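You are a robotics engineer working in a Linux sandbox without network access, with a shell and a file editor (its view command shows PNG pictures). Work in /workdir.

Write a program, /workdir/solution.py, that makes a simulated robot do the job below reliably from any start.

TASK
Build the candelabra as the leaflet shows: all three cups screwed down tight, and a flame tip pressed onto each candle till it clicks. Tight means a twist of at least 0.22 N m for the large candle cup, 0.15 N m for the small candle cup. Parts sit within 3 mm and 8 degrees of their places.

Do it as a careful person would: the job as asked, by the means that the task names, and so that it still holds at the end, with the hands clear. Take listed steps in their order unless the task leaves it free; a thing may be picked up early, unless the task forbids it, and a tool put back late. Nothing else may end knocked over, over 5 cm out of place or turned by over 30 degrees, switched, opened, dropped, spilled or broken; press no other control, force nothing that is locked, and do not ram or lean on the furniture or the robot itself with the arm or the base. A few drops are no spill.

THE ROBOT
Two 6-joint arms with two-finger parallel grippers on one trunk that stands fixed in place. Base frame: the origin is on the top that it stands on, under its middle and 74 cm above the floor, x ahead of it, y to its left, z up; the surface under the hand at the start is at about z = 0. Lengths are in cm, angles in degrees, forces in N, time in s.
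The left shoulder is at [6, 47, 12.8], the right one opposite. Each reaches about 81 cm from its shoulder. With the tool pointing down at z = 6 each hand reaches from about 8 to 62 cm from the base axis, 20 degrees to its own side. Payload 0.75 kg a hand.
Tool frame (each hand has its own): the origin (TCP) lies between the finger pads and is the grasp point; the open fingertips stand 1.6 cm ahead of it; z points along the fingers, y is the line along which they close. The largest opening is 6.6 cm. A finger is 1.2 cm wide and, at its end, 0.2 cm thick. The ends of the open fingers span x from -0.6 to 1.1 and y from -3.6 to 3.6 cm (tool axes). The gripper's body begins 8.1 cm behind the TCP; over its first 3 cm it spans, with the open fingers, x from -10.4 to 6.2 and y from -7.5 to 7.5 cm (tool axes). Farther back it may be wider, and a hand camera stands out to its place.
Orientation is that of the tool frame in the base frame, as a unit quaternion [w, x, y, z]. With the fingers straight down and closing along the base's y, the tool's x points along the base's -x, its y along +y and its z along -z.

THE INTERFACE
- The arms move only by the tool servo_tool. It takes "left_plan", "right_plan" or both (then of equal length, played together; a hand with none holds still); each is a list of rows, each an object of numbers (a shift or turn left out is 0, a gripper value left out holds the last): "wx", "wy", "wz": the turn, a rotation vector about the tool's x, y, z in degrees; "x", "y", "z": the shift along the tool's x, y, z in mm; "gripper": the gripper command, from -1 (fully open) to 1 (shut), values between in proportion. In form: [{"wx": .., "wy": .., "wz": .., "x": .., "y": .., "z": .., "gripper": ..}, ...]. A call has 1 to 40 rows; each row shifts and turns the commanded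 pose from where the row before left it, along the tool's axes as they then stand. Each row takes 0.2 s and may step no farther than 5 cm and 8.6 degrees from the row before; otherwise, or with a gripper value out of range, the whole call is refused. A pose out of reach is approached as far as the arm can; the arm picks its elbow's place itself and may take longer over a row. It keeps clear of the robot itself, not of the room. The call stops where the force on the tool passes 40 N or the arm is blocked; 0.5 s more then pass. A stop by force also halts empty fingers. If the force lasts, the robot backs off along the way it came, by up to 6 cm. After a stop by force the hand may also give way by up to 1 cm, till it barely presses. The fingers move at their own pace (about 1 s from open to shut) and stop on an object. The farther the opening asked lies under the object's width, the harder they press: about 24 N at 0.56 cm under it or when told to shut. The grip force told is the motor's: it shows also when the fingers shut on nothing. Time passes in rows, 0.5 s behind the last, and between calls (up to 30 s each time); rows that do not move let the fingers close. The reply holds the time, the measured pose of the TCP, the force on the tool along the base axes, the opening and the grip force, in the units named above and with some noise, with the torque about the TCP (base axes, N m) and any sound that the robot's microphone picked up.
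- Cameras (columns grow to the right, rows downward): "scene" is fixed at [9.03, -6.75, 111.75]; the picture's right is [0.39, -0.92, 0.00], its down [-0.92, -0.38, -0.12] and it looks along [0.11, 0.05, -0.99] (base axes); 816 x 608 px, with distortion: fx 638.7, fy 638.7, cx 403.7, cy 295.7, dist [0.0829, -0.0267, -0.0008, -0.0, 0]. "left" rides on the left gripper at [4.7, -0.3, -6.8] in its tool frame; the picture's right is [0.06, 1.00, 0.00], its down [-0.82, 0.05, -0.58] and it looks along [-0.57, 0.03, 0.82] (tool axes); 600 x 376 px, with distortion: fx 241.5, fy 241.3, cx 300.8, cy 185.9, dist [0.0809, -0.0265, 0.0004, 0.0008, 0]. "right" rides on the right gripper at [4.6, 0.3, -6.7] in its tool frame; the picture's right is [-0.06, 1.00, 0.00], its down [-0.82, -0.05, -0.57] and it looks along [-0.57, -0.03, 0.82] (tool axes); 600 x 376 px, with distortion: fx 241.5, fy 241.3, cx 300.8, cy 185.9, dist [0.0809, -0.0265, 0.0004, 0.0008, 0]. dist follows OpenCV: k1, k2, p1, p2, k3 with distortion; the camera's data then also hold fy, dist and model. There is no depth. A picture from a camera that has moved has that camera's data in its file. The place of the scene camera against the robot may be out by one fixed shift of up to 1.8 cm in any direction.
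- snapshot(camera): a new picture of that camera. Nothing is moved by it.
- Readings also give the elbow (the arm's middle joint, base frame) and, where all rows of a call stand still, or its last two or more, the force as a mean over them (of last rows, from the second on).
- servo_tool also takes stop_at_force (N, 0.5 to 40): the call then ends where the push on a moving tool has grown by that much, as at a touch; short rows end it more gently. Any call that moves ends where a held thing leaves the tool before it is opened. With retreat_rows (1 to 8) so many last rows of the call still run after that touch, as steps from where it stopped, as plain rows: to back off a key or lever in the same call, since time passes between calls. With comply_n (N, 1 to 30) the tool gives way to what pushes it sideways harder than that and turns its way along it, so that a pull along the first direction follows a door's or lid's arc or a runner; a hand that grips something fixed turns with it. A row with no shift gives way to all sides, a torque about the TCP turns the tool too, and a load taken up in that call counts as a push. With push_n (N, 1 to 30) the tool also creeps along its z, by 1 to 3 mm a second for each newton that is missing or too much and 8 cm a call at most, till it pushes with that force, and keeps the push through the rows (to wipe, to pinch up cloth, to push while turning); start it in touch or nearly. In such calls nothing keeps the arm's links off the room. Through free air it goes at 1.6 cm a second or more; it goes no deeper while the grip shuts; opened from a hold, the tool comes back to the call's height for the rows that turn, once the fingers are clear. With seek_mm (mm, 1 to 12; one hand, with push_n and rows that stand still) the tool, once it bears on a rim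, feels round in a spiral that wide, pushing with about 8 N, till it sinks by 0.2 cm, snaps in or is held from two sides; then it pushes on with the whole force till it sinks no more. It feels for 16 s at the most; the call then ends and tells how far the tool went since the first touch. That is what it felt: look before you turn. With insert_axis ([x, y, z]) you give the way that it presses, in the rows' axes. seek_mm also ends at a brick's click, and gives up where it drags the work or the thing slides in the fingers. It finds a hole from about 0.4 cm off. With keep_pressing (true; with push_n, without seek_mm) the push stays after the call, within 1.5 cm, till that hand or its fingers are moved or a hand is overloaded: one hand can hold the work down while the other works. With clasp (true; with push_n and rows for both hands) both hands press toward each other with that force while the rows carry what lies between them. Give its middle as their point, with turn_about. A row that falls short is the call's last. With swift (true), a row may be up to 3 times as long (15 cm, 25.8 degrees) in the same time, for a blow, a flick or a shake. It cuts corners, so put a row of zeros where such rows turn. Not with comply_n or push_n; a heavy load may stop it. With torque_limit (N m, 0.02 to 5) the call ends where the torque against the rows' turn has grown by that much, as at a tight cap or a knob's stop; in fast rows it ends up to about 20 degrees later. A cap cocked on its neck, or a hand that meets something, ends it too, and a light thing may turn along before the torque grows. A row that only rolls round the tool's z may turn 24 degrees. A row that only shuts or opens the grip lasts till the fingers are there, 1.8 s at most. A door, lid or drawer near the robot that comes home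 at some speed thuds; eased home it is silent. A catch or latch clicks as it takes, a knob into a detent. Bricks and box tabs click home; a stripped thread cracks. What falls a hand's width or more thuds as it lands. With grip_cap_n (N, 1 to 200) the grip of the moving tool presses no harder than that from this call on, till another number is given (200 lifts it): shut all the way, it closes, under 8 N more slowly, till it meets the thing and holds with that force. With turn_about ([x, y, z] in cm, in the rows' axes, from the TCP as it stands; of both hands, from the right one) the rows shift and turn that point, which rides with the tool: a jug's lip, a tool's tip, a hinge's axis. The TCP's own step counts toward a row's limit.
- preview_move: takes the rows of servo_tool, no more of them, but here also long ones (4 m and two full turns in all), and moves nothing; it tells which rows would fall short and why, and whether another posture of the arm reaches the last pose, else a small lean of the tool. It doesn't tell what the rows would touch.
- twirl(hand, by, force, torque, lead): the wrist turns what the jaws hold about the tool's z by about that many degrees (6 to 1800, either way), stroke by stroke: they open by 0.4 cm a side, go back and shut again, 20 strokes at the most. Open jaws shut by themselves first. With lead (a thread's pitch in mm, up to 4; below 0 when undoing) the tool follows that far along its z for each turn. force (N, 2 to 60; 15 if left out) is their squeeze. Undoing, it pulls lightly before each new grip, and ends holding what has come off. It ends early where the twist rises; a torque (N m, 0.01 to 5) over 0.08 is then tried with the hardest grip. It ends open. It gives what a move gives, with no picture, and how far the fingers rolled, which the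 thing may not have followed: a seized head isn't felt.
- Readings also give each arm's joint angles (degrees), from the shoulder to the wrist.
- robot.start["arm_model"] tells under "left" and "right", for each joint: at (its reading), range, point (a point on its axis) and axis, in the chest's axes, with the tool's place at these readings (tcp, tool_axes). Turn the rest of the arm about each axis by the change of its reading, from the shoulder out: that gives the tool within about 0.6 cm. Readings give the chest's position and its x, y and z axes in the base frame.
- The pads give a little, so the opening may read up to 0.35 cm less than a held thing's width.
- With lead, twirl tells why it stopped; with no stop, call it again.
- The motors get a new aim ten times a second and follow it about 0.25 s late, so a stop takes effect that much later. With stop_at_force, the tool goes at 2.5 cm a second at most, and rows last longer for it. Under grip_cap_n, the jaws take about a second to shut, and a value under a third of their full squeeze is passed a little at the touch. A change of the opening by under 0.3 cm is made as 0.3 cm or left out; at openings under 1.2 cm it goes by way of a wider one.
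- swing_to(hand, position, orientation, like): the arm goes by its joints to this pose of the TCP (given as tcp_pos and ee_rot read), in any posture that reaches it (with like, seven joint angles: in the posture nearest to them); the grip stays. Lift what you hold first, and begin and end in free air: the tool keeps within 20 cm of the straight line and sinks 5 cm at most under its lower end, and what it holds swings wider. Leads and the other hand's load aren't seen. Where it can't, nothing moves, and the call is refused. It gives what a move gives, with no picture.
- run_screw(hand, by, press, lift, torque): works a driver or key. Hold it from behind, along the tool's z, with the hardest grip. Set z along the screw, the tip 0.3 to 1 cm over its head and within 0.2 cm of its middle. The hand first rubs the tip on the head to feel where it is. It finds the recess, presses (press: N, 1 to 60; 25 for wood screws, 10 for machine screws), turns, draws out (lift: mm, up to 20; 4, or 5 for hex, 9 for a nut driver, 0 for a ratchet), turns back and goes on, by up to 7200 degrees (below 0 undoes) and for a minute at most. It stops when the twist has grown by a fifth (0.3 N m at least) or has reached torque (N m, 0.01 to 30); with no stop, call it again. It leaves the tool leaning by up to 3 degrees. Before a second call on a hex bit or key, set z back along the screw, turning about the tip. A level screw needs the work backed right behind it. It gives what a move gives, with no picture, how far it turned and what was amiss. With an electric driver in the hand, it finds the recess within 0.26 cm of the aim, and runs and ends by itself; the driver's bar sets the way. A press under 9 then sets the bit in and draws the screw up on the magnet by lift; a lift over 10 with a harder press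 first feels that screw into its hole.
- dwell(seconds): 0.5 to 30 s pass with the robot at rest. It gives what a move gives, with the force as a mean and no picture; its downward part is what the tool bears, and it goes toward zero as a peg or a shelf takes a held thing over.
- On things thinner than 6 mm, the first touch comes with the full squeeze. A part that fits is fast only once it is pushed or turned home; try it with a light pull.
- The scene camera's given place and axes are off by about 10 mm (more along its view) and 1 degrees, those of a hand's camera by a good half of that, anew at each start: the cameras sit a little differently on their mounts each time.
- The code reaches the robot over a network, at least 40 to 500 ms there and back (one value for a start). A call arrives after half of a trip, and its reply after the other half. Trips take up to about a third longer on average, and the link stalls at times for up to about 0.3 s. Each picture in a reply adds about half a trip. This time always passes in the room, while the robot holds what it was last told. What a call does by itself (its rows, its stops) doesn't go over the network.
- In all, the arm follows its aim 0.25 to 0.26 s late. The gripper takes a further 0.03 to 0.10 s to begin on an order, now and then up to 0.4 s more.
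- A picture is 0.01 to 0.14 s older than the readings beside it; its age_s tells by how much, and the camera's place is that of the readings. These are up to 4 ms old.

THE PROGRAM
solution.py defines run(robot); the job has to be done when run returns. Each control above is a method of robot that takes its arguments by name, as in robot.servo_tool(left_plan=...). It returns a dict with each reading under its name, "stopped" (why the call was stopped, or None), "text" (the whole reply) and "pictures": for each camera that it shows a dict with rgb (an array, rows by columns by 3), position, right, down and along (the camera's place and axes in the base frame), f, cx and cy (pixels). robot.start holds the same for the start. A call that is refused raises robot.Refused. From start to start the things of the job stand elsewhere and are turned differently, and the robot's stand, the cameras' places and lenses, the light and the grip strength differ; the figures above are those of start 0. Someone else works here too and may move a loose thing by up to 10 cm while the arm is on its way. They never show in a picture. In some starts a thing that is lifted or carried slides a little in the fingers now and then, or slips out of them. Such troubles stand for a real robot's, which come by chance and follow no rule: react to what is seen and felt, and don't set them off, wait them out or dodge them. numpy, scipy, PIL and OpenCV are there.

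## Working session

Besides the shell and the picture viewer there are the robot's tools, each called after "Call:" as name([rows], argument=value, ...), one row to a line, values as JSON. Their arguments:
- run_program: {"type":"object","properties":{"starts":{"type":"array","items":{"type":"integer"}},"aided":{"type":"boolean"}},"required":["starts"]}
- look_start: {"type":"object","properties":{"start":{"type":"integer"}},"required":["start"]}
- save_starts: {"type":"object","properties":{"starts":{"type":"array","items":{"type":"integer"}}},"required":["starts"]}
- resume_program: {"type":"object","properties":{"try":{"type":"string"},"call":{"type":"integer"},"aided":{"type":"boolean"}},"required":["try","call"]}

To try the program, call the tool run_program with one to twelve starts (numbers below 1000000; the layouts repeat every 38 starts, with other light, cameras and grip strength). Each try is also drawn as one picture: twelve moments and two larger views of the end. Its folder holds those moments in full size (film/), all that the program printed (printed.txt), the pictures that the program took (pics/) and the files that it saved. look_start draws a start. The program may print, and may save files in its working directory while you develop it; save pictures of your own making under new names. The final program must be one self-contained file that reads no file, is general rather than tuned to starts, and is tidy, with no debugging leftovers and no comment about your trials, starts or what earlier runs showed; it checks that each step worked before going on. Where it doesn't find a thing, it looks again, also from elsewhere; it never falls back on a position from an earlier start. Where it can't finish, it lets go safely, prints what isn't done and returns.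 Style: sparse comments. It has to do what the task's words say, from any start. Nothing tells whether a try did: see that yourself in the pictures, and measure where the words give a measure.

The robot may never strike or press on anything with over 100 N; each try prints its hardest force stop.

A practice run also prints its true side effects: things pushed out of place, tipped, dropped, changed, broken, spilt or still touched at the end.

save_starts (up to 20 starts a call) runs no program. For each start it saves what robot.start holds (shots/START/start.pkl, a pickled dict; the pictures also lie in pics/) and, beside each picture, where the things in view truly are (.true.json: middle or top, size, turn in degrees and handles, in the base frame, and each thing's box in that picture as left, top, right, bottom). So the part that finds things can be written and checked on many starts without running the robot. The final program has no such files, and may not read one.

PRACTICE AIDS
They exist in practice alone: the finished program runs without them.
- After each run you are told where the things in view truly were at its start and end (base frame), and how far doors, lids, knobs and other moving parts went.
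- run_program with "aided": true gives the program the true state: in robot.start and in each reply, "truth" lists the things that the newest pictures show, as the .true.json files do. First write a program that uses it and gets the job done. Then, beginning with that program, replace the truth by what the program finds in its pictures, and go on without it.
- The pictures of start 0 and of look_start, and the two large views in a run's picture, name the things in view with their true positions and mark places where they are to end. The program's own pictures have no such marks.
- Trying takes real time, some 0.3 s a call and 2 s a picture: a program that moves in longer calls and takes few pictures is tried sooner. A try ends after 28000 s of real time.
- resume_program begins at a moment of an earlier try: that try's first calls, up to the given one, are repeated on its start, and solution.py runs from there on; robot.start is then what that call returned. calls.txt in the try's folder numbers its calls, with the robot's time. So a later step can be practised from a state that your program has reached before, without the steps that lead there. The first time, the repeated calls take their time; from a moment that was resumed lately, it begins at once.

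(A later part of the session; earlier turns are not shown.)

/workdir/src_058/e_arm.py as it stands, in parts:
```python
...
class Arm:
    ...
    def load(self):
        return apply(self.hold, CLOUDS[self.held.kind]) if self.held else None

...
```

View /workdir/v/a.png

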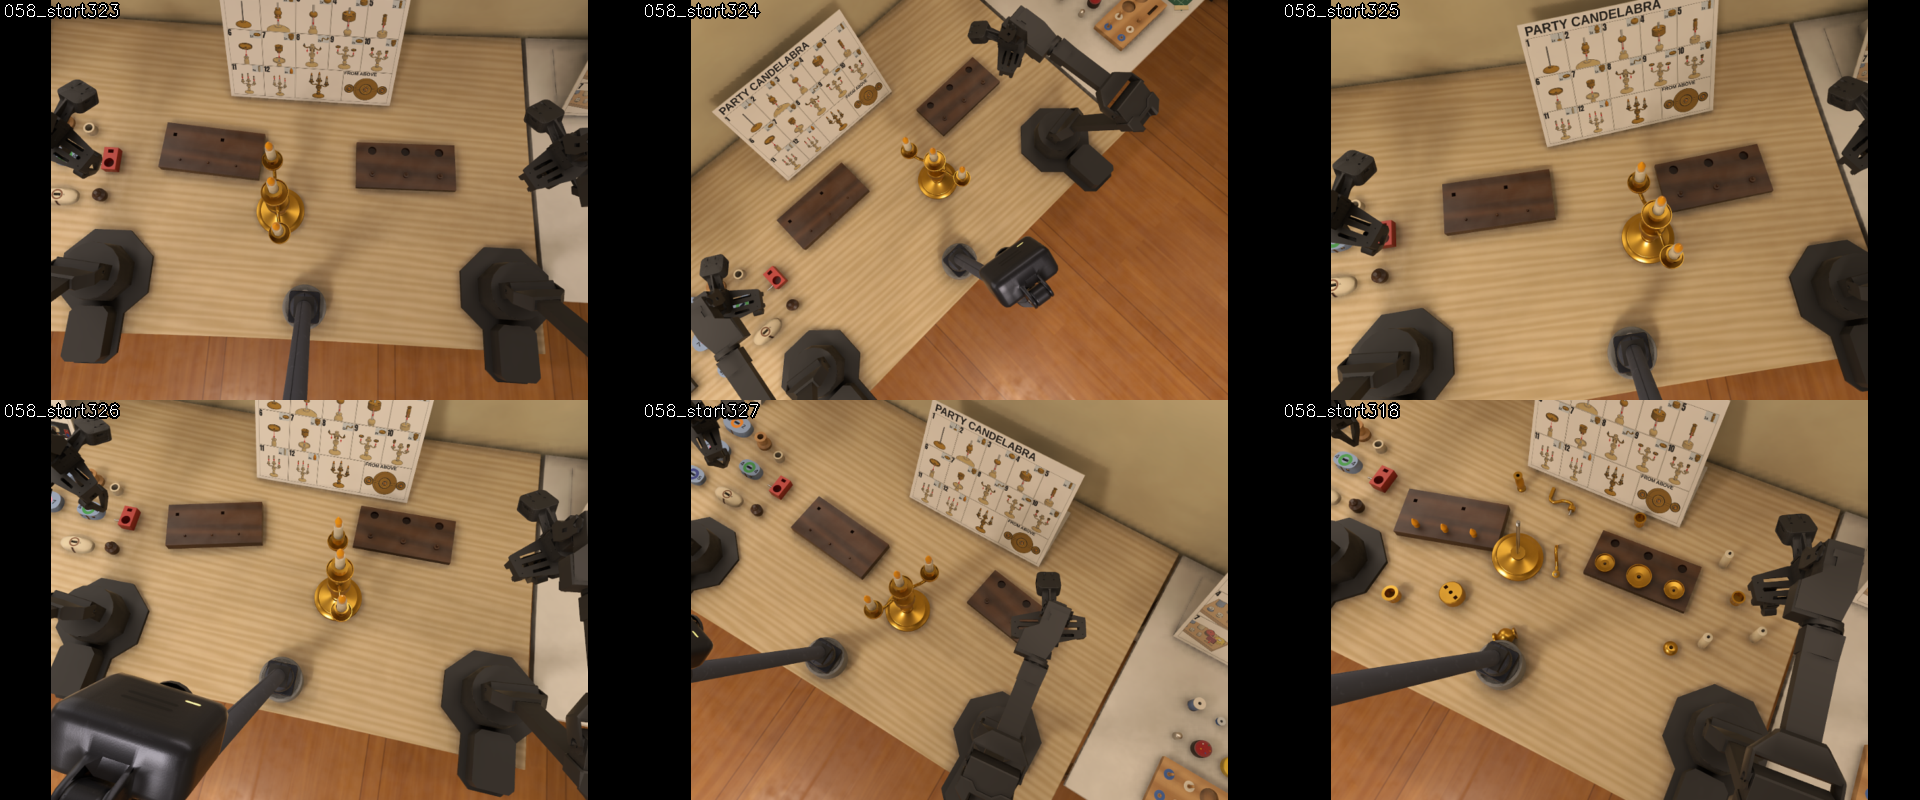

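```bash
cd /workdir; cat src/j_skills.py; grep -n "fixed" solution.py
```

```text
# ---------------------------------------------------------------- looking at, taking and holding parts

VIEWS = [pointing(heading, tilt, roll) @ shift(-far * Z) for heading in range(0, 360, 20) for tilt in (0, 15, 30, 45, 60, 75)
         for roll in (0, 60, 120, -120, -60) for far in (6, 10, 15, 21)]
WAIST = 12
SLIDES = corners(np.linspace(-0.8, 0.8, 41), [0], np.linspace(-0.8, 0.8, 41)).reshape(41, 41, 3)


def level(T):
    """The link that carries the candelabra at its waist, set upright on the table."""
    return shift((*T[:2, 3], WAIST)) @ turn(Z * bearing(T[:, 0]))


class Hands(Bench):
    def vantage(self, arm, patch, avoid=(), unlike=None, margin=2.0, slant=55):
        """A posture with a clear, slanting view of some points, and with another bearing than the eye unlike."""
        point, space = patch.mean(0), self.space(arm, *avoid)
        blockers = [part.body(0) for part in self.near(point, 10)] + self.other(arm).bodies()
        options, best = [], (np.inf, None)
        for T in shift(point) @ VIEWS:
            ray = (T @ arm.mount.T)[:3, 3] - point
            cost = ((between(ray, Z) - slant) / 15) ** 2 + norm(ray) / 4
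            if unlike is not None:
                cost += 6 * np.cos(np.radians(bearing(ray) - bearing(unlike - point))) ** 2
            options += [(cost + strain(q) + 3 * (q[4] < 0) + abs(q - arm.joints).sum() / 100, T, q) for q in arm.solutions(T)]
        for cost, T, q in sorted(options, key=first):
            if cost > best[0]:
                break
            if space.room(q) > margin:
                best = min(best, (cost + 12 * (1 - arm.imagine(T, blockers).sees(patch).mean()), q), key=first)
        if best[1] is None:
            raise Trouble(f'the {arm.name} hand finds no place to look from')
        return best[1]

    def resight(self, arm, part, steady=True):
        """Looks at a part before taking it. Returns its pose as this arm will meet it."""
        sight, before, expected = self.look(arm), part.pose, part.centre
        if part in self.work:
            self.gauge(arm, [sight], expected)
            return part.pose
        slack, others = sight.hand[-1], self.near(expected, 8, part)

        def fitted(pose, reaches):
            part.lay(pose, steady)
            slack.T = slack.prior
            with spreads([slack], 2):
                return settle(part, [sight], reaches, others), part.chain, slack.T

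        fits = [fitted(before, CLOSE)]
        if 0.1 < fits[0][0] < 0.65:
            rough, body, slack.T = part.pose, part.body(), slack.prior
            slides = sight.showing([body]).scan(body, SLIDES[..., [0, 2, 1]], 4)
            fits += [fitted(shift(slide) @ rough, CLOSE[5:]) for slide in slides]
        score, part.chain, slack.T = max(fits, key=first)
        note('resight', part.kind, score, sight, part)
        if score < 0.45:
            self.parts.remove(part)
            raise Trouble(f'the {part.kind} is not where it was')
        felt = resolve(sight.hand[:-1])[0] @ inv(resolve(sight.hand)[0]) @ part.pose
        part.ground()
        if norm(part.centre - expected) > 1.2:
            raise Trouble(f'the {part.kind} has moved')
        return felt

    def take(self, plan, part):
        arm = plan.arm
        self.focus, part.style = part.centre, plan.style
        self.rest(self.other(arm))
        arm.grip(WIDEST)
        self.go(arm, arm.posture(part.pose @ plan.grip @ shift(-STANDOFF * Z), plan.pick))
        arm.way_out = [arm.pose]
        self.failed.append(part.pose @ plan.grip)
        for distances in ((4.5, 3), (2, 1.2, 0.6, 0.2, 0, 0, 0)):
            goal = self.resight(arm, part) @ plan.grip
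            arm.grip(gape(plan.style))
            left = arm.creep(goal, goal[:3, 2], distances, Z, free=0, give=0.8)
        note('reached', left, arm.error(goal))
        if left > 0.5:
            raise Trouble(f'the fingers do not get round the {part.kind}')
        arm.grip(0)
        if not arm.holds(part):
            raise Trouble(f'the fingers missed the {part.kind}')
        arm.held, arm.hold, arm.way_out = part, shift(left * Z) @ inv(plan.grip), []
        self.failed.pop()

    def lift(self, arm):
        arm.creep(shift(4 * Z) @ arm.pose, Z, (3.7, 3.3, 2.7, 1.5, 0))
        self.check_hold(arm)

    def check_hold(self, arm, sight=None):
        """Measures how the part sits in the fingers; it may have slid, or swung about their line of closing."""
        sight, shapes, axes, before = sight or self.look(arm), SHAPES[arm.held.kind], arm.pose[:3, :3], arm.hold

        def slides(scale):
            body = Body(shapes, sight.hand + [before])
            return sight.showing([body]).scan(body, scale * SLIDES @ axes.T, 4) @ axes

        def fitted(slide, swing, reaches, doubt):
            links = arm.hold_links(swing)
            links[0].T = links[0].T @ shift(slide)
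            view = sight.showing([Body(shapes, sight.hand + links)])
            score = Fit([view], reaches).score() - doubt
            note('hold', arm, score, view, twist(inv(links[0].prior) @ links[0].T), swing)
            return score, resolve(links)[0], norm(slide)

        fits = [fitted(slide, 1, CLOSE[4:], 0.05 * norm(slide)) for slide in [0 * Z, *slides(1)]]
        fits += [fitted(0 * Z, swing, (25, 20, 16) + CLOSE, doubt) for swing, doubt in ((1, 0.04), (20, 0.06))]
        if max(map(first, fits)) < 0.4:
            fits += [fitted(slide, 10, CLOSE[2:], 0.15) for slide in slides(3.5)]
        score, hold, slid = max(fits, key=first)
        arm.hold = hold if score > 0.36 else before
        if not arm.holds(arm.held) or score < 0.36 or slid > 1.3:
            raise Trouble(f'the {arm.held.kind} slipped in the fingers')

    def viewpoints(self, arm, hover, point):
        """Two tool poses near hover from which the camera sees a point past the part that it holds."""
        space, patch, options = self.space(arm), point + ring(0.7, 0, 0.8), []
        for offset in np.vstack([ring(2, 0, 1.5), ring(3.5, 0.5, 2.3), ring(5, 1, 2.6)]):
            T = shift(offset) @ hover
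            view, q = arm.imagine(T), nearest(arm.solutions(T), arm.joints)
            if q is not None and abs(q - arm.joints).max() < 40 and min(space.gaps(T)) > 0.7:
                seen = view.sees(patch) & view.inside(view.project(patch), 25)
                options.append((seen.mean() - 0.03 * norm(offset) - 0.1 * strain(q), T, point - view.pose[:3, 3]))
        pairs = [(a[0] + b[0] + min(between(a[2], b[2]), 25) / 25, a[1], b[1]) for a, b in itertools.combinations(options, 2)]
        for _, A, B in sorted(pairs, key=first)[::-1]:
            if all(min(space.gaps(blend(P, Q, t))) > 0.6 for P, Q in ((hover, A), (A, B), (B, hover)) for t in (0.33, 0.67)):
                return A, B
        return [hover]

    def gauge(self, arm, sights, point, doubtful=None):
        """Fits the work, and the part held, to some sights, as this arm meets them. Tells how well each part shows."""
        work = {part: part.body() for part in self.standing() if part in self.work}
        links, views = arm.hold_links(1) if arm.held else [], []
        footing = self.work[0].chain[0]
        footing.prior = level(footing.T)
        for sight in sights:
            hand, reach = (sight.hand, 3) if sight.arm is arm else (sights[0].hand, 99)
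            held = [Body(SHAPES[arm.held.kind], hand + links, reach=reach)] if links else []
            views.append(sight.showing([*work.values(), *held]))
        with spreads([s.hand[-1] for s in sights], 3), spreads([s.hand[-1] for s in sights if s.arm is arm], 0.03):
            fit = Fit(views, CLOSE)
        note('gauge', arm, fit, views, self.work[0], point, links, work)
        if fit.score(*(work[part] for part in self.near(point, 5, doubtful) if part in work)) < 0.3:
            footing.T = level(self.site)
            raise Trouble('the candelabra is not where it was')
        if links:
            arm.hold = resolve(links)[0]
        self.site = shift(-WAIST * Z) @ level(footing.T)
        return {part: fit.score(body) for part, body in work.items()}

    def locate(self, sights, reach):
        """Finds the candelabra anew after it may have slid by up to reach, and spun."""
        footing = self.work[0].chain[0]

        def skin(parts):
            return [thinned(apply(inv(footing.T) @ part.pose, SKINS[part.kind]), 1.0) for part in parts if part.kind in SKINS]

        def vote(points, moves, known):
            poses = np.array([shift(v) @ level(footing.T) @ turn(Z * angle) for v, angle in moves])
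            cloud = np.einsum('nij,mj->nmi', poses[:, :3, :3], np.vstack(points)) + poses[:, None, :3, 3]
            worth = sum(sample(brass_votes(sight, known), sight.project(cloud)).mean(1) for sight in sights)
            footing.T = poses[(worth - [0.01 * norm(v) + 0.003 * abs(angle) for v, angle in moves]).argmax()]

        column = [ring(5.8, 0.6 - WAIST, 1), ring(3.5, 1.8 - WAIST, 1.5), *skin(self.work[:7])]
        for span, step in ((reach, 1), (0.75, 0.25)):
            vote(column, [(v, 0) for v in corners(*[np.arange(-span, span + 0.1, step)] * 2, [0])], self.loose())
        if len(self.work) > 7:
            vote(skin(self.work[7:]), [(0 * Z, angle) for angle in range(-40, 41, 2)], self.loose() + self.work[:7])
        sights = best_views(sights, footing.T[:3, 3] - 4 * Z, 3) or sights
        self.gauge(sights[0].arm, sights, footing.T[:3, 3])
        if 3 < len(self.work) <= 7:
            footing.T = footing.T @ turn(Z * socket_bearing(self.work[3].pose, sights))
            self.gauge(sights[0].arm, sights, footing.T[:3, 3])

    def overlook(self, arm):
        """Looks at the whole candelabra."""
        hub = self.work[3].pose
        patch = np.vstack([corners((-SOCKET, SOCKET), (-0.3, 0.3), [2.9]), ring(4, -7.5, 6), corners((-8, 8), [0], [7.5])])
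        self.go(arm, self.vantage(arm, apply(hub, patch), margin=3.5))
        arm.grip(WIDEST)
        self.locate([self.look(arm)], 3)

    def lower(self, arm, target, heights, free, give=0.3, leak=0.0):
        """Lowers the held part toward a pose, through these heights over it. Returns the height reached."""
        return arm.creep(target @ inv(arm.hold), -Z, heights, arm.hold[:3, 3], free, give, leak=leak)

    def release(self, arm, back=4.0):
        arm.grip(gape(arm.held.style, 1.0))
        arm.held, arm.way_out = None, []
        goal = arm.pose @ shift(-back * Z)
        arm.creep(goal, -goal[:3, 2], np.linspace(back, 0, 5)[1:])
1414:        self.parts, self.work, self.fixed = [], [], np.vstack([STAND, UNSEEN])
1430:        return np.vstack([self.fixed] + [part.cloud() for part in self.standing(*skip)])
1536:        self.fixed = np.vstack([STAND, tops] + [racks + step for step in (X / 2, Y / 2, (X + Y) / 2)])
2068:            if cKDTree(self.fixed[:, :2]).query(footprint(site)[:, :2])[0].min() > 1:
```

```bash
cd /workdir; cat dev/replay.py; cat dev/make.py; cat dev/harness.py | head -80; head -c 2500 runs/058_start318/calls.txt; ls runs/058_start318/pics | head -50 | tr '\n' ' '; sed -n 150,223p src/h_bench.py; sed -n 1001,1020p solution.py
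```

```text
import sys; sys.path.insert(0,'/workdir/dev')
from core import *
class FakeLink:
    def __init__(s,start): s.readings=start; s.entry=None
    def call(s,name,**k): return {'pictures':{s.entry['cam']:s.entry['pic']}}
def load(run,n=None):
    d=pickle.load(open(f'/workdir/runs/{run}/log.pkl','rb')); link=FakeLink(d['start'])
    arms={'left':Arm(link,'left',1),'right':Arm(link,'right',-1)}; S=[]
    for e in d['log'][:n]:
        link.entry=e; link.readings=e['state']; s=arms[e['cam']].look(); s.arm=arms[e['cam']]; s.entry=e
        o=arms['right' if e['cam']=='left' else 'left']; s.bodies.append(o.body()); S.append(s)
    return d,arms,S
RUNS=['012_start%d'%k for k in (3,10,18,27,32,39)]
import glob,re,ast,sys
out=[]
for f in sorted(glob.glob('/workdir/src/[a-z]_*.py')):
    lines=[]
    for l in open(f).read().rstrip('\n').split('\n'):
        m=re.match(r"(\s*)note\('(reply|peg)', (arm\.press\(.*\)|measure\(.*\))\)$",l)
        if m: lines.append(m[1]+m[3])
        elif not re.match(r'\s*note\(',l): lines.append(l)
    out.append('\n'.join(lines))
s='\n\n\n'.join(out)+'\n'
assert 'note(' not in s
ast.parse(s)
open(sys.argv[1] if len(sys.argv)>1 else '/workdir/solution.py','w').write(s); print(len(s.split('\n')),'lines', max(map(len,s.split('\n'))))
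import sys; sys.path.insert(0,'/workdir/dev')
from core import *
import resource,core,traceback,io
LOG=[]; STATE=dict(truth=None,n=0,k=0,keep=True); DBG=open('debug.txt','w',buffering=1)
def dbg(*a): print(f"#{STATE['n']}",*[round(float(x),2) if isinstance(x,(float,np.floating)) else x for x in a],file=DBG)
_call=Link.call
def call(self,name,**k):
    r=_call(self,name,**k); STATE['n']+=1
    if r.get('truth'): STATE['truth']=r['truth']
    if r['stopped']: dbg('STOP',name,r['stopped'])
    for key in r:
        if 'sound' in key or 'heard' in key: dbg('SOUND',key,r[key])
    STATE['last']=r
    if name=='snapshot' and STATE['keep']: LOG.append(dict(n=STATE['n'],cam=k['camera'],pic=r['pictures'][k['camera']],state={a:b for a,b in self.readings.items() if a not in('pictures','text','truth')},truth=r.get('truth')))
    return r
Link.call=call
def save(robot): pickle.dump(dict(start=robot.start,log=LOG),open('log.pkl','wb'))
def pic(name,ims):
    sheet(ims,min(3,len(ims)),f"n{STATE['n']:04d}_{name.replace(' ','_')}.jpg")
def truth(kind,near=None):
    T=[t for t in STATE['truth'] or [] if KIND.get(t['name'])==kind]
    if near is not None: T.sort(key=lambda t:norm(t['centre']-near))
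    return [(t['centre'],t['yaw'],t.get('tilt')) for t in T]
def dump(tag,views):
    if any(k in tag for k in STATE.get('dump',())):
        with open(f"v{STATE['n']:04d}_{tag.replace(' ','_')}.pkl",'wb') as f: Packer(f).dump(views)
def note(what,*a):
    if what=='resight':
        kind,score,sight,part=a; dump('see_'+kind,[sight.showing([part.body()])]); dbg(what,kind,score,part.centre,'tilt',between(part.pose[:3,2],Z),truth(kind,part.centre)[:1]); pic('see_'+kind,[overlay(sight,[part.body()],k=1,box=(0,0,600,376))])
    elif what=='hold':
        arm,score,view,d,swing=a; H=STATE.setdefault('holds',[]); H.append((score,d,overlay(view,k=1.5,box=(0,0,600,376)),view))
        if swing>1:
            best=max(H,key=first); dbg(what,arm.held.kind,np.array([h[0] for h in H]),'open',arm.opening,best[1]); pic('hold_'+arm.held.kind,[best[2]]); dump('hold_'+arm.held.kind,[best[3]]); H.clear()
    elif what=='gauge':
        arm,fit,views,host,point,links,work=a
        dbg(what,' '.join(f'{p.kind[:1]}{p.kind[6:7]}{fit.score(b)*100:.0f}' for p,b in work.items()),'foot',twist(inv(host.chain[0].prior)@host.chain[0].T),*(['held',[round(float(fit.score(v.bodies[-1])),2) for v in views],twist(inv(links[0].prior)@links[0].T),'doubt',10*fit.doubt(host.chain,views[0].hand+links,point)] if links else []))
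        dump('gauge_'+(arm.held.kind if links else 'work'),views); pic('gauge_'+(arm.held.kind if links else 'work'),[overlay(v,k=1.5,box=(0,0,600,376)) for v in views])
    elif what=='travel':
        if abs(a[0].joints-a[1]).max()>4: dbg('TRAVEL',len(a)>2,a[0].joints,a[1])
    elif what=='creep':
        arm,goal,point,way,d=a
        if STATE.get('creep') is True or (arm.held and arm.held.kind in STATE.get('creep',()) and arm.way_out and way[2]<-.6):
            gap,ang=arm.error(goal,point); l=gap@way; dbg('  c',d,l,(10*(gap-l*way))[:2].round(1),ang.round(1),arm.link.readings[arm.name+'_force'][2])
    elif what=='plan':
        part,p,direct=a; dbg('PLAN',part.kind,part.centre,p.arm.name,p.style,direct,'cost',p.cost,'tilt',between(-p.grip[:3,2],Z),'fall',p.fall,p.pose[:3,3],p.pick.round() if p.pick is not None else None,p.put.round())
    elif what=='entered':
        arm,d=a; dbg(what,d,truth(arm.held.kind,arm.pose[:3,3])[:1],truth('foot'))
    elif what=='confirm':
        part,score,e=a; dbg('CONFIRM',part.kind,score,e,part.centre,truth(part.kind,part.centre)[:1],truth('foot'))
    elif what=='braced':
        arm,c,T,q=a; dbg(what,arm.name,c,q.round(),'tilt',between(T[:3,2],-Z),'err',*arm.error(T,1.6*Z),arm.link.readings[arm.name+'_force'],truth('foot'))
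    elif what=='fine': arm,n=a; dbg('  f',arm.joints[5],arm.torque,n,[t[1:] for t in truth(arm.held.kind,arm.pose[:3,3])[:1]+truth('foot')+truth('hub')])
    elif what=='reply': brief(a[0])
    elif what=='checkpoint':
        if a[1]=='survey':
            save(a[0].link.robot); LOG.clear(); STATE['keep']=False; dbg('SURVEY missing',a[0].missing(),[(p.kind,p.centre) for p in a[0].parts if p.kind in ('foot','arm')])
        checkpoint(a[0],'survey' if a[1]=='survey' else str(len(a[0].work)-1))
    elif what=='trouble': dbg('TROUBLE',a[1],'|',' < '.join(f.name for f in traceback.extract_tb(a[1].__traceback__)[::-1]))
    elif what=='found':
        dbg('FOUND',[(*f,truth(f[0],f[1])[:1]) for f in a[0]],'missing',a[1]); dump('found',a[2][-8:]) if STATE.get('lost',0)<4 and (a[0] or a[1]) and len(a[2])!=22 else 0; STATE['lost']=STATE.get('lost',0)+bool(a[0] or a[1]); pic('found',[overlay(s,[p.body() for p in a[3]],k=1,box=(0,0,600,376)) for s in a[2][-6:]])
    elif what=='bundle': dbg(what,[round(sum(h for s,b,h,n in a[0].hits if s.arm.name==nm)/sum(n for s,b,h,n in a[0].hits if s.arm.name==nm),2) for nm in('left','right')])
    elif what=='review':
        if a[1]<.55: dbg(what,*a)
    else: dbg(what,*a)
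core.note=note
def checkpoint(b,name):
    b.link.call('dwell',seconds=.5); link=b.link; r=link.robot; rd=link.readings; link.robot=None; link.readings={k:v for k,v in rd.items() if k!='pictures'}
    pickle.dump((b,STATE['n']),open(f'ck_{name}.pkl','wb')); link.robot=r; link.readings=rd; dbg('CHECKPOINT',name,'cpu',time.process_time(),'t',rd['time'],time.strftime('%H:%M'),'MB',resource.getrusage(0).ru_maxrss//1024)
def restore(robot,path):
    b,STATE['n']=pickle.load(open('/workdir/runs/'+path,'rb')); b.link.robot=robot; b.link.readings=robot.start; STATE['truth']=robot.start.get('truth'); b.__class__=Builder
    if b.work and b.work[0].chain[1][2,3]==-15:
        v=b.work[0].chain[0]; v.T=v.prior=v.T@shift(-3*Z); v.spread=np.array([.4,.4,.15,.5,.5,2]); b.work[0].chain[1][2,3]=-12; b.site=shift(-12*Z)@level(v.T)
        if len(b.work)>3: h=b.work[3].chain[-1]; h.spread[5]=0; h.prior=placed(aligned(h.T,Z),h.prior[:3,3])
    b.__dict__.setdefault('failed',[]); b.__dict__.setdefault('bulk',b.fixed[b.fixed[:,2]>RACK])
    for p in b.parts: p.__dict__.setdefault('fast',False); p.__dict__.setdefault('style',p.kind)
    for a in b.arms: a.__dict__.setdefault('radius',51)
    return b
_route=Space.route
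def route(self,goal,*a,**k):
    t=time.process_time()
1 1.9 s servo_tool
2 3.6 s servo_tool
3 6.0 s servo_tool
4 10.4 s servo_tool
5 10.7 s snapshot
6 12.7 s servo_tool
7 12.9 s snapshot
8 16.1 s servo_tool
9 16.4 s snapshot
10 19.7 s servo_tool
11 20.0 s snapshot
12 23.3 s servo_tool
13 23.6 s snapshot
14 26.8 s servo_tool
15 27.0 s snapshot
16 29.3 s servo_tool
17 29.7 s snapshot
18 32.4 s servo_tool
19 32.7 s snapshot
20 35.7 s servo_tool
21 36.0 s snapshot
22 38.5 s servo_tool
23 38.8 s snapshot
24 42.5 s servo_tool
25 42.8 s snapshot
26 48.9 s servo_tool
27 54.3 s servo_tool
28 54.5 s snapshot
29 56.5 s servo_tool
30 56.8 s snapshot
31 59.9 s servo_tool
32 60.2 s snapshot
33 63.5 s servo_tool
34 63.8 s snapshot
35 67.1 s servo_tool
36 67.4 s snapshot
37 70.6 s servo_tool
38 70.9 s snapshot
39 73.2 s servo_tool
40 73.5 s snapshot
41 76.3 s servo_tool
42 76.6 s snapshot
43 79.5 s servo_tool
44 79.8 s snapshot
45 82.3 s servo_tool
46 82.7 s snapshot
47 86.4 s servo_tool
48 86.7 s snapshot
49 92.8 s servo_tool
50 127.4 s servo_tool
51 127.6 s snapshot
52 129.2 s servo_tool
53 130.8 s servo_tool
54 132.4 s servo_tool
55 132.7 s snapshot
56 134.3 s servo_tool
57 135.4 s servo_tool
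58 136.6 s servo_tool
59 137.6 s servo_tool
60 138.6 s servo_tool
61 139.5 s servo_tool
62 140.5 s servo_tool
63 141.9 s servo_tool
64 142.9 s servo_tool
65 144.0 s servo_tool
66 145.4 s servo_tool
67 147.0 s servo_tool
68 148.6 s servo_tool
69 148.8 s snapshot
70 152.5 s servo_tool
71 152.7 s snapshot
72 154.3 s servo_tool
73 155.5 s servo_tool
74 156.9 s servo_tool
75 157.9 s servo_tool
76 158.8 s servo_tool
77 159.8 s servo_tool
78 160.8 s servo_tool
79 161.9 s servo_tool
80 163.9 s servo_tool
81 165.1 s servo_tool
82 166.7 s servo_tool
83 168.3 s servo_tool
84 169.7 s servo_tool
85 169.9 s snapshot
86 174.0 s servo_tool
87 176.3 s servo_tool
88 180.0 s servo_tool
89 180.3 s snapshot
90 182.1 s servo_tool
91 183.7 s servo_tool
92 184.0 s snapshot
93 185.3 s servo_tool
94 186.6 s servo_tool
95 187.8 s servo_tool
96 188.7 s servo_tool
97 189.8 s servo_tool
98 190.8 s servo_tool
99 191.8 s servo_tool
100 193.5 s servo_tool
101 194.5 s servo_tool
102 195.7 s servo_tool
103 196.9 s servo_tool
104 198.5 s servo_tool
105 200.0 s servo_tool
106 200.3 s snapshot
107 203.2 s servo_tool
108 203.5 s snapshot
109 205.1 s servo_tool
110 206.3 s servo_tool
111 207.5 s servo_tool
112 208.7 s servo_tool
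113 209.7 s servo_tool
114 210.7 s servo_tool
115 211.7 s servo_tool
116 212.6 s servo_tool
117 214.7 s servo_tool
118 216.1 s servo_tool
119 217.000_left.json 000_left.png 000_right.json 000_right.png 000_scene.json 000_scene.png 006_left.json 006_left.png 009_left.json 009_left.png 011_left.json 011_left.png 014_left.json 014_left.png 016_left.json 016_left.png 019_left.json 019_left.png 021_left.json 021_left.png 024_left.json 024_left.png 026_left.json 026_left.png 029_left.json 029_left.png 031_left.json 031_left.png 036_right.json 036_right.png 038_right.json 038_right.png 041_right.json 041_right.png 043_right.json 043_right.png 046_right.json 046_right.png 048_right.json 048_right.png 051_right.json 051_right.png 053_right.json 053_right.png 056_right.json 056_right.png 058_right.json 058_right.png 061_right.json 061_right.png             views = best_views(sights, part.centre)
            if views and norm(views[0].pose[:3, 3] - part.centre) < 42:
                part.lay(part.pose, False)
                score = settle(part, views, CLOSE[2:], self.near(part.centre, 10, part))
                note('review', part.kind, score, part.centre)
                if score < 0.4:
                    self.parts.remove(part)
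        if 'foot' in self.missing():
            self.parts += filter(None, [find_foot(sights)])
        with spreads([sight.hand[-1] for sight in sights], 2.5):
            found = identify(sights, self.missing(), self.parts, fallen, self.bulk)
        self.parts += found
        for part in self.loose():
            part.ground()
        note('found', [(p.kind, p.centre, between(p.pose[:3, 2], Z)) for p in found], self.missing(), sights, self.parts)

    def tour(self, higher):
        sights = []
        self.rest(self.arms[1])
        for arm in self.arms:
            for view in SURVEY:
                self.go(arm, station(arm, *np.add(view, [0, 0, 1.5 * higher, 0, 0])))
                sights.append(self.look(arm))
            self.rest(arm)
        return sights

    def calibrate(self, sights, strict):
        """Finds the foot and the parts, and with them how the arms and cameras truly stand."""
        grips, links = [], self.arms[0].calibration() + self.arms[1].calibration()
        for var in links:
            var.T = var.prior
        for arm in self.arms:
            own = [sight for sight in sights if sight.arm is arm]
            arm.table = table_colour(own)
            grips.append(finger_sight(arm, own))
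            if Fit(grips[-1:], (60, 50, 40, 30, 20, 15, 10, 8, 6, 5, 4, 3, 2, 2)).score() < 0.5:
                raise Trouble(f'the {arm.name} camera does not show its fingers')
        align(self.arms, sights)
        self.parts = list(filter(None, [find_foot(sights, grips)]))
        if not self.parts:
            raise Trouble('the foot is not to be seen')
        for reaches in ((8, 6, 5, 4, 3, 2), (8, 6, 5, 4, 3, 2), (6, 5, 4, 3, 2, 1.5)):
            fit = bundle(sights, self.parts, grips, reaches)
            note('bundle', fit)
            with spreads(links, 0):
                self.revise(sights, False)
        shares = [hits / most for _, body, hits, most in fit.hits if body.shapes is SHAPES['foot'] and most > 50]
        if strict and min(shares, default=0) < 0.35:
            raise Trouble('the foot is not in the same place in all sights')
        if len(self.missing()) > 3:
            raise Trouble('too many parts are not to be seen')
        for var in links:
            var.spread = np.zeros(6)
        for arm in self.arms:
            arm.adopt_calibration()

    def survey(self):
        for arm in self.arms:
            arm.travel(arm.joints - [0, 9, 0, 0, 0, 0])
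        for count in range(3):
            try:
                sights = self.tour(count)
                self.calibrate(sights, count < 2)
                break
            except Trouble as trouble:
                print(f'Trouble: {trouble}.')
        else:
            raise Trouble('the bench could not be made out')
        for _ in range(2):
            tops = clutter(sights, self.parts)
            self.bulk = np.vstack([STAND, tops[tops[:, 2] > RACK]])
            self.parts = [part for part in self.parts if not walled(part, self.bulk)]
        racks = tops[(tops[:, 2] == RACK) & (abs(tops[:, 0] - 32) < 18) & (abs(tops[:, 1]) < 45)]
        self.fixed = np.vstack([STAND, tops] + [racks + step for step in (X / 2, Y / 2, (X + Y) / 2)])
    def ground(self):
        """Sets a part that is nearly on the table, or on its rack, right down on it."""
        pose, (attitudes, slack) = self.pose, (LYING, 12) if self.kind == 'arm' else ([np.eye(4), turn(180 * X)], 4.5)
        for frame in (shift(CENTRES[self.kind]) @ inv(T) for T in attitudes):
            if between((pose @ frame)[:3, 2], Z) < slack:
                pose = aligned(pose @ frame, Z) @ inv(frame)
        low = apply(pose, CLOUDS[self.kind])[:, 2].min()
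        floor = 0 if low < 0.6 else RACKED.get(self.kind, low) if abs(low - RACK) < 0.5 else low
        self.lay(shift((floor - low) * Z) @ pose, False)

    @property
    def pose(self):
        return resolve(self.chain)[0]

    @property
    def centre(self):
        return apply(self.pose, CENTRES[self.kind])

    def cloud(self):
        return apply(self.pose, CLOUDS[self.kind])
```

```bash
cd /workdir; cat shots/14/pics/*scene*.true.json | python3 -c "
import json,sys
d=json.load(sys.stdin)
for t in (d if isinstance(d,list) else d.get('things',d)):
    print(t)
" | cut -c1-220 | grep -i -E "rack|foot|holder|stand|tray"; cat dev/plansim.py | head -60; cat dev/surv.py | head -40
```

```text
{'name': 'candelabra foot', 'centre': [17.0, -17.0, 9.9], 'size': [12.0, 12.0, 19.7], 'yaw': 1.0, 'tilt': 0, 'foot_top_z': [0.0, 19.7], 'box': [400, 297, 481, 385]}
{'name': 'vase column', 'centre': [14.1, -3.0, 2.4], 'size': [3.8, 3.8, 4.8], 'yaw': -129.0, 'tilt': 0, 'foot_top_z': [0.0, 4.8], 'box': [334, 354, 360, 383]}
{'name': 'column bead', 'centre': [19.3, -31.5, 1.0], 'size': [3.2, 3.2, 2.0], 'yaw': -48.0, 'tilt': 0, 'foot_top_z': [0.0, 2.0], 'box': [525, 311, 547, 332]}
{'name': 'arm hub', 'centre': [14.4, 8.6, 1.4], 'size': [5.4, 5.4, 2.8], 'yaw': 112.0, 'tilt': 0, 'foot_top_z': [0.0, 2.8], 'box': [246, 354, 286, 394]}
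{'name': 'upper column', 'centre': [34.8, 8.3, 2.8], 'size': [2.2, 2.2, 5.6], 'yaw': 10.0, 'tilt': 0, 'foot_top_z': [0.0, 5.6], 'box': [254, 228, 275, 256]}
{'name': 'large drip pan', 'centre': [31.4, -18.5, 2.6], 'size': [5.8, 5.8, 1.1], 'yaw': -88.0, 'tilt': 0, 'foot_top_z': [2.0, 3.1], 'box': [422, 232, 461, 268]}
{'name': 'candle arm', 'centre': [42.6, 7.1, 0.7], 'size': [7.7, 1.8, 6.6], 'yaw': -82.0, 'tilt': 90, 'foot_top_z': [-0.5, 1.9], 'box': [247, 188, 299, 218]}
{'name': 'small drip pan', 'centre': [31.7, -27.0, 2.6], 'size': [4.6, 4.6, 1.1], 'yaw': -88.0, 'tilt': 0, 'foot_top_z': [2.0, 3.1], 'box': [481, 230, 511, 258]}
{'name': 'candle arm', 'centre': [27.2, 0.8, 1.5], 'size': [7.7, 1.8, 6.6], 'yaw': -155.0, 'tilt': 29, 'foot_top_z': [-3.3, 6.3], 'box': [302, 264, 334, 312]}
{'name': 'small drip pan', 'centre': [31.1, -10.0, 2.6], 'size': [4.6, 4.6, 1.1], 'yaw': -88.0, 'tilt': 0, 'foot_top_z': [2.0, 3.1], 'box': [371, 241, 401, 270]}
{'name': 'battery candle', 'centre': [43.5, -34.9, 3.4], 'size': [2.0, 2.0, 6.8], 'yaw': 134.0, 'tilt': 0, 'foot_top_z': [0.0, 6.8], 'box': [527, 155, 547, 187]}
{'name': 'battery candle', 'centre': [23.4, -37.4, 3.4], 'size': [2.0, 2.0, 6.8], 'yaw': 114.0, 'tilt': 0, 'foot_top_z': [0.0, 6.8], 'box': [562, 274, 585, 301]}
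{'name': 'battery candle', 'centre': [29.5, -47.1, 3.4], 'size': [2.0, 2.0, 6.8], 'yaw': 12.0, 'tilt': 0, 'foot_top_z': [0.0, 6.8], 'box': [618, 231, 644, 260]}
{'name': 'large candle cup', 'centre': [3.6, 30.0, 1.7], 'size': [3.5, 3.5, 3.4], 'yaw': -69.0, 'tilt': 0, 'foot_top_z': [0.0, 3.4], 'box': [87, 449, 121, 478]}
{'name': 'small candle cup', 'centre': [35.9, -40.5, 1.7], 'size': [2.9, 2.9, 3.4], 'yaw': -82.0, 'tilt': 0, 'foot_top_z': [0.0, 3.4], 'box': [568, 202, 590, 225]}
{'name': 'small candle cup', 'centre': [45.1, -12.7, 1.7], 'size': [2.9, 2.9, 3.4], 'yaw': 12.0, 'tilt': 0, 'foot_top_z': [0.0, 3.4], 'box': [387, 164, 406, 187]}
import sys; sys.path.insert(0,'/workdir/dev')
from off import *
import core
core.note=lambda *a:None
def stub(b,log):
    def take(plan,part): plan.arm.held,plan.arm.hold=part,inv(plan.grip); log.append(f'{part.kind}:{plan.arm.name[0]} c{plan.cost:.0f} t{between(-plan.grip[:3,2],Z):.0f}')
    def set_down(plan):
        part=plan.arm.held; P=plan.pose
        if 'pan' in part.kind and P[2,2]<.9: P=shift(P[:3,3]*[1,1,0])
        part.lay(P); plan.arm.held=None; log[-1]+=f'>{P[:2,3].round()} {between(P[:3,2],Z):.0f}'
    b.take=take; b.lift=lambda arm:None; b.set_down=set_down
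LEANS={'small cup':(87,87,180),'large cup':(87,87,55,180),'vase':(106,80,180),'bead':(180,),'hub':(90,180),'upper column':(90,),'small pan':(180,),'large pan':(180,),'candle':(90,),'flame':(90,100),'arm':(90,-90)}
def case(run,number,seed):
    b=load(f'{run}/ck_{number-1}.pkl'); step=STEPS[number-1]; dice=np.random.default_rng(seed); log=[]; stub(b,log)
    for a in b.arms: setq(a,station(a,*REST))
    for p in b.loose(step.kind)[1:]: p.kind=p.kind
    part=b.loose(step.kind)[0]; lean=dice.choice(LEANS[step.kind]); tree=cKDTree(b.obstacles(part))
    while True:
        spot=np.array([dice.uniform(6,50),dice.uniform(-35,35),0]); h=dice.uniform(0,360)
        T=laid(step.kind,spot,[turn(X*lean) if step.kind=='arm' else turn(Y*lean)],[turn(Z*h)])[0]; part.lay(T)
        if tree.query(part.cloud())[0].min()>.6 and cKDTree(b.obstacles(part)[:,:2]).query(spot[:2])[0]>1.2: break
    t=time.process_time()
    try: b.fetch([part],b.seat(step)); res='ok'
    except Trouble as e: res='FAIL '+str(e)[:14]
    print(run[-2:],number,seed,step.kind,spot[:2].round(),'h',round(h),'lean',lean,res,f'{time.process_time()-t:.0f}s',log,flush=True); return b,part,step
if __name__=='__main__':
    for seed in range(int(sys.argv[1]),int(sys.argv[2])):
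        d=np.random.default_rng(seed+999); run='042_start'+str(d.choice([48,58,65,70,72,74,42])); n=int(d.choice(eval(sys.argv[3]) if len(sys.argv)>3 else range(1,19)))
        if os.path.exists(f'/workdir/runs/{run}/ck_{n-1}.pkl'): case(run,n,seed)
import sys; sys.path.insert(0,'/workdir/dev')
from core import *
import core,json
core.note=lambda *a:None
class FakeLink:
    def __init__(s,start): s.readings=start; s.entry=None; s.robot=None
    def call(s,name,**k): return {'pictures':{s.entry['cam']:s.entry['pic']}}
def layout(n):
    T={}
    for f in glob.glob(f'/workdir/shots/{n%38}/pics/*.true.json'):
        J=json.load(open(f)); J=J['things'] if isinstance(J,dict) else J
        for t in J:
            if t['name'] in KIND: T[(KIND[t['name']],*np.round(t['centre']))]=np.array(t['centre'])
    return [(k[0],v) for k,v in T.items()]
def replay(run):
    d=pickle.load(open(f'/workdir/runs/{run}/log.pkl','rb'))
    b=Builder(type('R',(),dict(start=d['start']))); link=FakeLink(d['start']); b.link=link
    for a in b.arms: a.link=link; a.travel=lambda q:True
    def tour(k):
        S=[]
        for e in d['log'][:22]:
            link.entry=e; link.readings=e['state']; S.append(b.look(b.arms[e['cam']=='right']))
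        b.S=S; return S
    b.tour=tour; b.revise0=b.revise; b.survey(); return b
def report(run,b):
    T=layout(int(run.split("start")[1])); bad=[]; off=np.median([min((p.centre-c for p in b.parts),key=norm) for k,c in T],0)
    for k,c in T:
        P=[p for p in b.parts if p.kind==k]; p=min(P,key=lambda p:norm(p.centre-c),default=None)
        if p is None or norm(p.centre-c-off)>(1.3 if k=="arm" else .7): bad.append((k,c,p and p.centre))
    print(run,len(T),'missing',b.missing(),bad,flush=True)
if __name__=='__main__':
    for run in sys.argv[1:]:
        t=time.time(); b=replay(run); report(run,b); print('   ',round(time.time()-t),[(p.kind,round(s,2)) for p in b.parts[1:] for s in [settle(p,best_views(b.S,p.centre),(2,1.5),b.near(p.centre,8,p))] if s<.6])
```

```bash
cd /workdir; grep -n "laden" -B2 -A3 solution.py | head -90; grep -n "def creep" -A48 solution.py; grep -n "def slide(" -A22 solution.py; cat runs/058_start318/pics/056_right.json; ls runs/058_start318/pics/*.png | sed 's/.*\///' | tr '\n' ' ' | cut -c1-1100; tail -12 dev/harness.py; cat dev/whole2.py
```

```text
629-
630-    @property
631:    def laden(self):
632-        return self.held is not None and self.held.kind == 'foot'
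633-
634-    def span(self, point):
--
662-    def lead(self, q):
663-        """The motors' aim that holds the joints at q against the weight."""
664:        return q - [0, 0.025 * np.hypot(*forward(q, 4)[:2, 3]), 0.55, 0, 0, 0] - self.laden * np.array([0, 1.2, 1, 0, 1, 0])
665-
666-    def forget_aim(self):
667-        self.aim = self.shoulder @ forward(self.lead(self.joints))
--
693-        dense = [forward(q + (lead - q) * t) for t in np.linspace(0, 1, 9)]
694-        pace = max(max(norm(d[:3]) / 4, norm(d[3:]) / 7.5) for d in (twist(inv(A) @ B) for A, B in zip(dense, dense[1:])))
695:        count = int((3 if self.laden else 1) * max(8 * pace, abs(lead - q).max() / 10)) + 1
696-        shares = np.r_[0.35, np.arange(1, count), count - 0.35, count, count] / count
697-        if not self.play([self.shoulder @ forward(q + (lead - q) * t) for t in shares]):
698:            self.radius -= 4 * self.laden
699-            raise Trouble('the arm met something on its way')
700-        return abs(self.joints - goal).max() < 8
701-
--
920-        if direct:
921-            return direct
922:        for hoist in np.outer((6, 12, 18), [0, 0, -1, 0, 1, 0]) if self.arm.laden else []:
923-            stops = [start, start + hoist, goal + hoist, goal]
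924-            if all(map(leg, stops, stops[1:])):
925-                return stops[1:]
--
1984-        with contextlib.suppress(Trouble):
1985-            self.check_hold(arm)
1986:        if arm.laden:
1987-            plan.pose = placed(plan.pose, (arm.pose @ arm.hold)[:3, 3] * [1, 1, 0])
1988-        self.lower(arm, shift(plan.fall * Z) @ plan.pose, (2.2, 1.5, 1, 0.6, 0.3, 0.1, -0.1, -0.3), 0.5, 0.25)
1989-        part.lay(placed(plan.pose, [*(arm.pose @ arm.hold)[:2, 3], plan.pose[2, 3]]))
743:    def creep(self, goal, way, distances, point=np.zeros(3), free=0.0, give=0.3, sway=np.zeros(3), leak=0.0):
744-        """Closes in on goal along a way, in steps that keep a point of the tool on its line.
745-
746-        Nearer than free, it stops where the tool falls behind by give. Returns the distance left.
747-        """
748-        due = self.error(goal, point)[0] @ way
749-        for count, distance in enumerate(distances):
750-            gap, angle = self.error(goal, point)
751-            left, gain = gap @ way, 0.8 if count < 3 else 0.55
752-            if due <= free and left - due > give:
753-                return left
754-            ahead = due - distance + (left - due) * (gain if due > free else leak)
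755-            angle = 0.5 * gain * (angle + sway * due) + sway * (distance - due)
756-            swing = np.cross(np.radians(angle), self.pose[:3, :3] @ point)
757-            if not self.push(gain * (gap - left * way) + ahead * way - swing, angle, 0.5):
758-                raise Trouble('the hand met something')
759-            due = distance
760-        return self.error(goal, point)[0] @ way
761-
762-    def feel(self, goal, point):
763-        """Shoves a point of the tool, which bears on a rim, about goal until it sinks in."""
764-        start = self.error(goal, point)[0][2]
765-        for _ in range(8):
766-            gap, angle = self.error(goal, point)
767-            if gap[2] > start + 0.2:
768-                return
769-            swing = np.cross(np.radians(0.2 * angle), self.pose[:3, :3] @ point)
770-            self.push(0.15 * unit(gap * [1, 1, 0]) - swing, 0.2 * angle, 0.05)
771-
772-    def rock(self, point, lean):
773-        """Rocks the tool once round, about a point in its axes."""
774-        pivot = shift(apply(self.aim, point))
775-        self.play([pivot @ turn(v) @ inv(pivot) @ self.aim for v in wiggle(lean)[1:]])
776-
777-    def press(self, way, force, turns, **options):
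778-        """Lets the robot push along a way with this force, through rows that turn the tool by so much in base axes."""
779-        axes = self.pose[:3, :3]
780-        rows = [dict(zip(('wx', 'wy', 'wz'), step)) for step in (turns @ axes).tolist()]
781-        reply = self.link.call('servo_tool', **{self.name + '_plan': rows}, push_n=force, insert_axis=(way @ axes).tolist(), **options)
782-        self.forget_aim()
783-        return reply
784-
785-    def roll(self, angle, pace, sink=0.0, **options):
786-        """Turns the last joint alone, by pace a row."""
787-        shares = np.linspace(0, 1, int(abs(angle) / pace) + 2)[1:]
788-        return self.play([self.aim @ turn(Z * angle * t) @ shift(Z * sink * t) for t in shares], **options)
789-
790-    def grip(self, opening, force=200):
791-        if abs(opening - self.opening) < 0.1:
722:    def slide(self, goal, within=0.3, pace=2.0):
723-        """Goes straight to a pose nearby."""
724-        for _ in range(4):
725-            gap, angle = self.error(goal)
726-            if norm(gap) > 12 or norm(angle) > 30:
727-                raise Trouble('the hand is not where it should be')
728-            if norm(gap) < within and norm(angle) < 1:
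729-                return
730-            if not self.push(gap, angle, pace):
731-                raise Trouble('the hand met something')
732-
733-    def sway(self, goal, way, point):
734-        """A turn per cm of approach that keeps every joint moving, so that none sticks and lags."""
735-        centre = shift(apply(goal, point))
736-        moves = [np.eye(4), shift(-way)] + [centre @ turn(axis) @ inv(centre) for axis in (X, Y, Z)]
737-        postures = [nearest(self.solutions(M @ goal, -20), self.joints) for M in moves]
738-        if any(q is None for q in postures):
739-            return np.zeros(3)
740-        rates = np.array(postures[1:]) - postures[0]
741-        return SWAYS[abs(rates[0] + SWAYS @ rates[1:])[:, :5].min(1).argmax()]
742-
743-    def creep(self, goal, way, distances, point=np.zeros(3), free=0.0, give=0.3, sway=np.zeros(3), leak=0.0):
744-        """Closes in on goal along a way, in steps that keep a point of the tool on its line.
{"position": [35.94, -45.42, 28.79], "right": [-0.7477, -0.664, 0.0056], "down": [-0.5382, 0.611, 0.5805], "along": [-0.3889, 0.431, -0.8142], "f": 241.5, "cx": 300.8, "cy": 185.9, "fy": 241.3, "dist": [0.0809, -0.0265, 0.0004, 0.0008, 0], "model": "radial", "age_s": 0.106}000_left.png 000_right.png 000_scene.png 006_left.png 009_left.png 011_left.png 014_left.png 016_left.png 019_left.png 021_left.png 024_left.png 026_left.png 029_left.png 031_left.png 036_right.png 038_right.png 041_right.png 043_right.png 046_right.png 048_right.png 051_right.png 053_right.png 056_right.png 058_right.png 061_right.png 066_left.png 070_left.png 086_left.png 089_left.png 105_left.png 110_left.png 113_left.png 129_left.png 131_left.png 146_left.png 150_right.png 154_right.png 169_right.png 174_right.png 186_right.png 191_left.png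 193_left.png 195_left.png 200_right.png 204_right.png 219_right.png 223_right.png 225_right.png 228_right.png 230_right.png 245_right.png 248_right.png 250_right.png 253_right.png 255_right.png 259_right.png 274_right.png 277_right.png 281_right.png 284_right.png 286_right.png 301_right.png 304_right.png 306_right.png 308_right.png 310_right.png 315_right.png 329_right.png 333_right.png 336_right.png 339_right.png 402_left.png 404_left.png 406_left.png 410_left.png 413_left.png 416_left.png 418_left.png 422_left.png 425_left.png 427_left.png 4
class Timeout(BaseException): pass
def deadline(seconds):
    import signal
    def bang(*a): raise Timeout()
    try: signal.signal(signal.SIGALRM,bang); signal.alarm(int(seconds))
    except ValueError: dbg('no alarm')
    STATE['until']=time.time()+seconds
_call2=Link.call
def call2(self,name,**k):
    if time.time()>STATE.get('until',1e99): raise Timeout()
    return _call2(self,name,**k)
Link.call=call2
import sys,os; sys.path.insert(0,'/workdir/dev')
import harness
from harness import *
N=int(os.getcwd().split('start')[-1].split('/')[0]); done=set(); seat0=Builder.sight_seat
def seat(self,arm,host,mouth):
    r=seat0(self,arm,host,mouth); n=len(self.work)
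    if arm.held.kind=='flame' and n not in done and n>16:
        done.add(n); tilt={17:5,18:9}[n]*(1 if N%2 else -1); axis=Y if N%4<2 else unit(np.cross(Y,arm.hold[:3,2]))
        p=shift(arm.hold[:3,3]); arm.hold=p@turn(axis*tilt)@inv(p)@arm.hold; dbg('INJECT',tilt,axis)
    return r
Builder.sight_seat=seat
def run(robot):
    harness.STATE.update(creep=('arm','flame','candle'),dump=('found','gauge_flame')); harness.deadline(3600)
    try: harness.run(robot)
    except (Exception,harness.Timeout): harness.dbg(harness.traceback.format_exc()); print('crashed')
```

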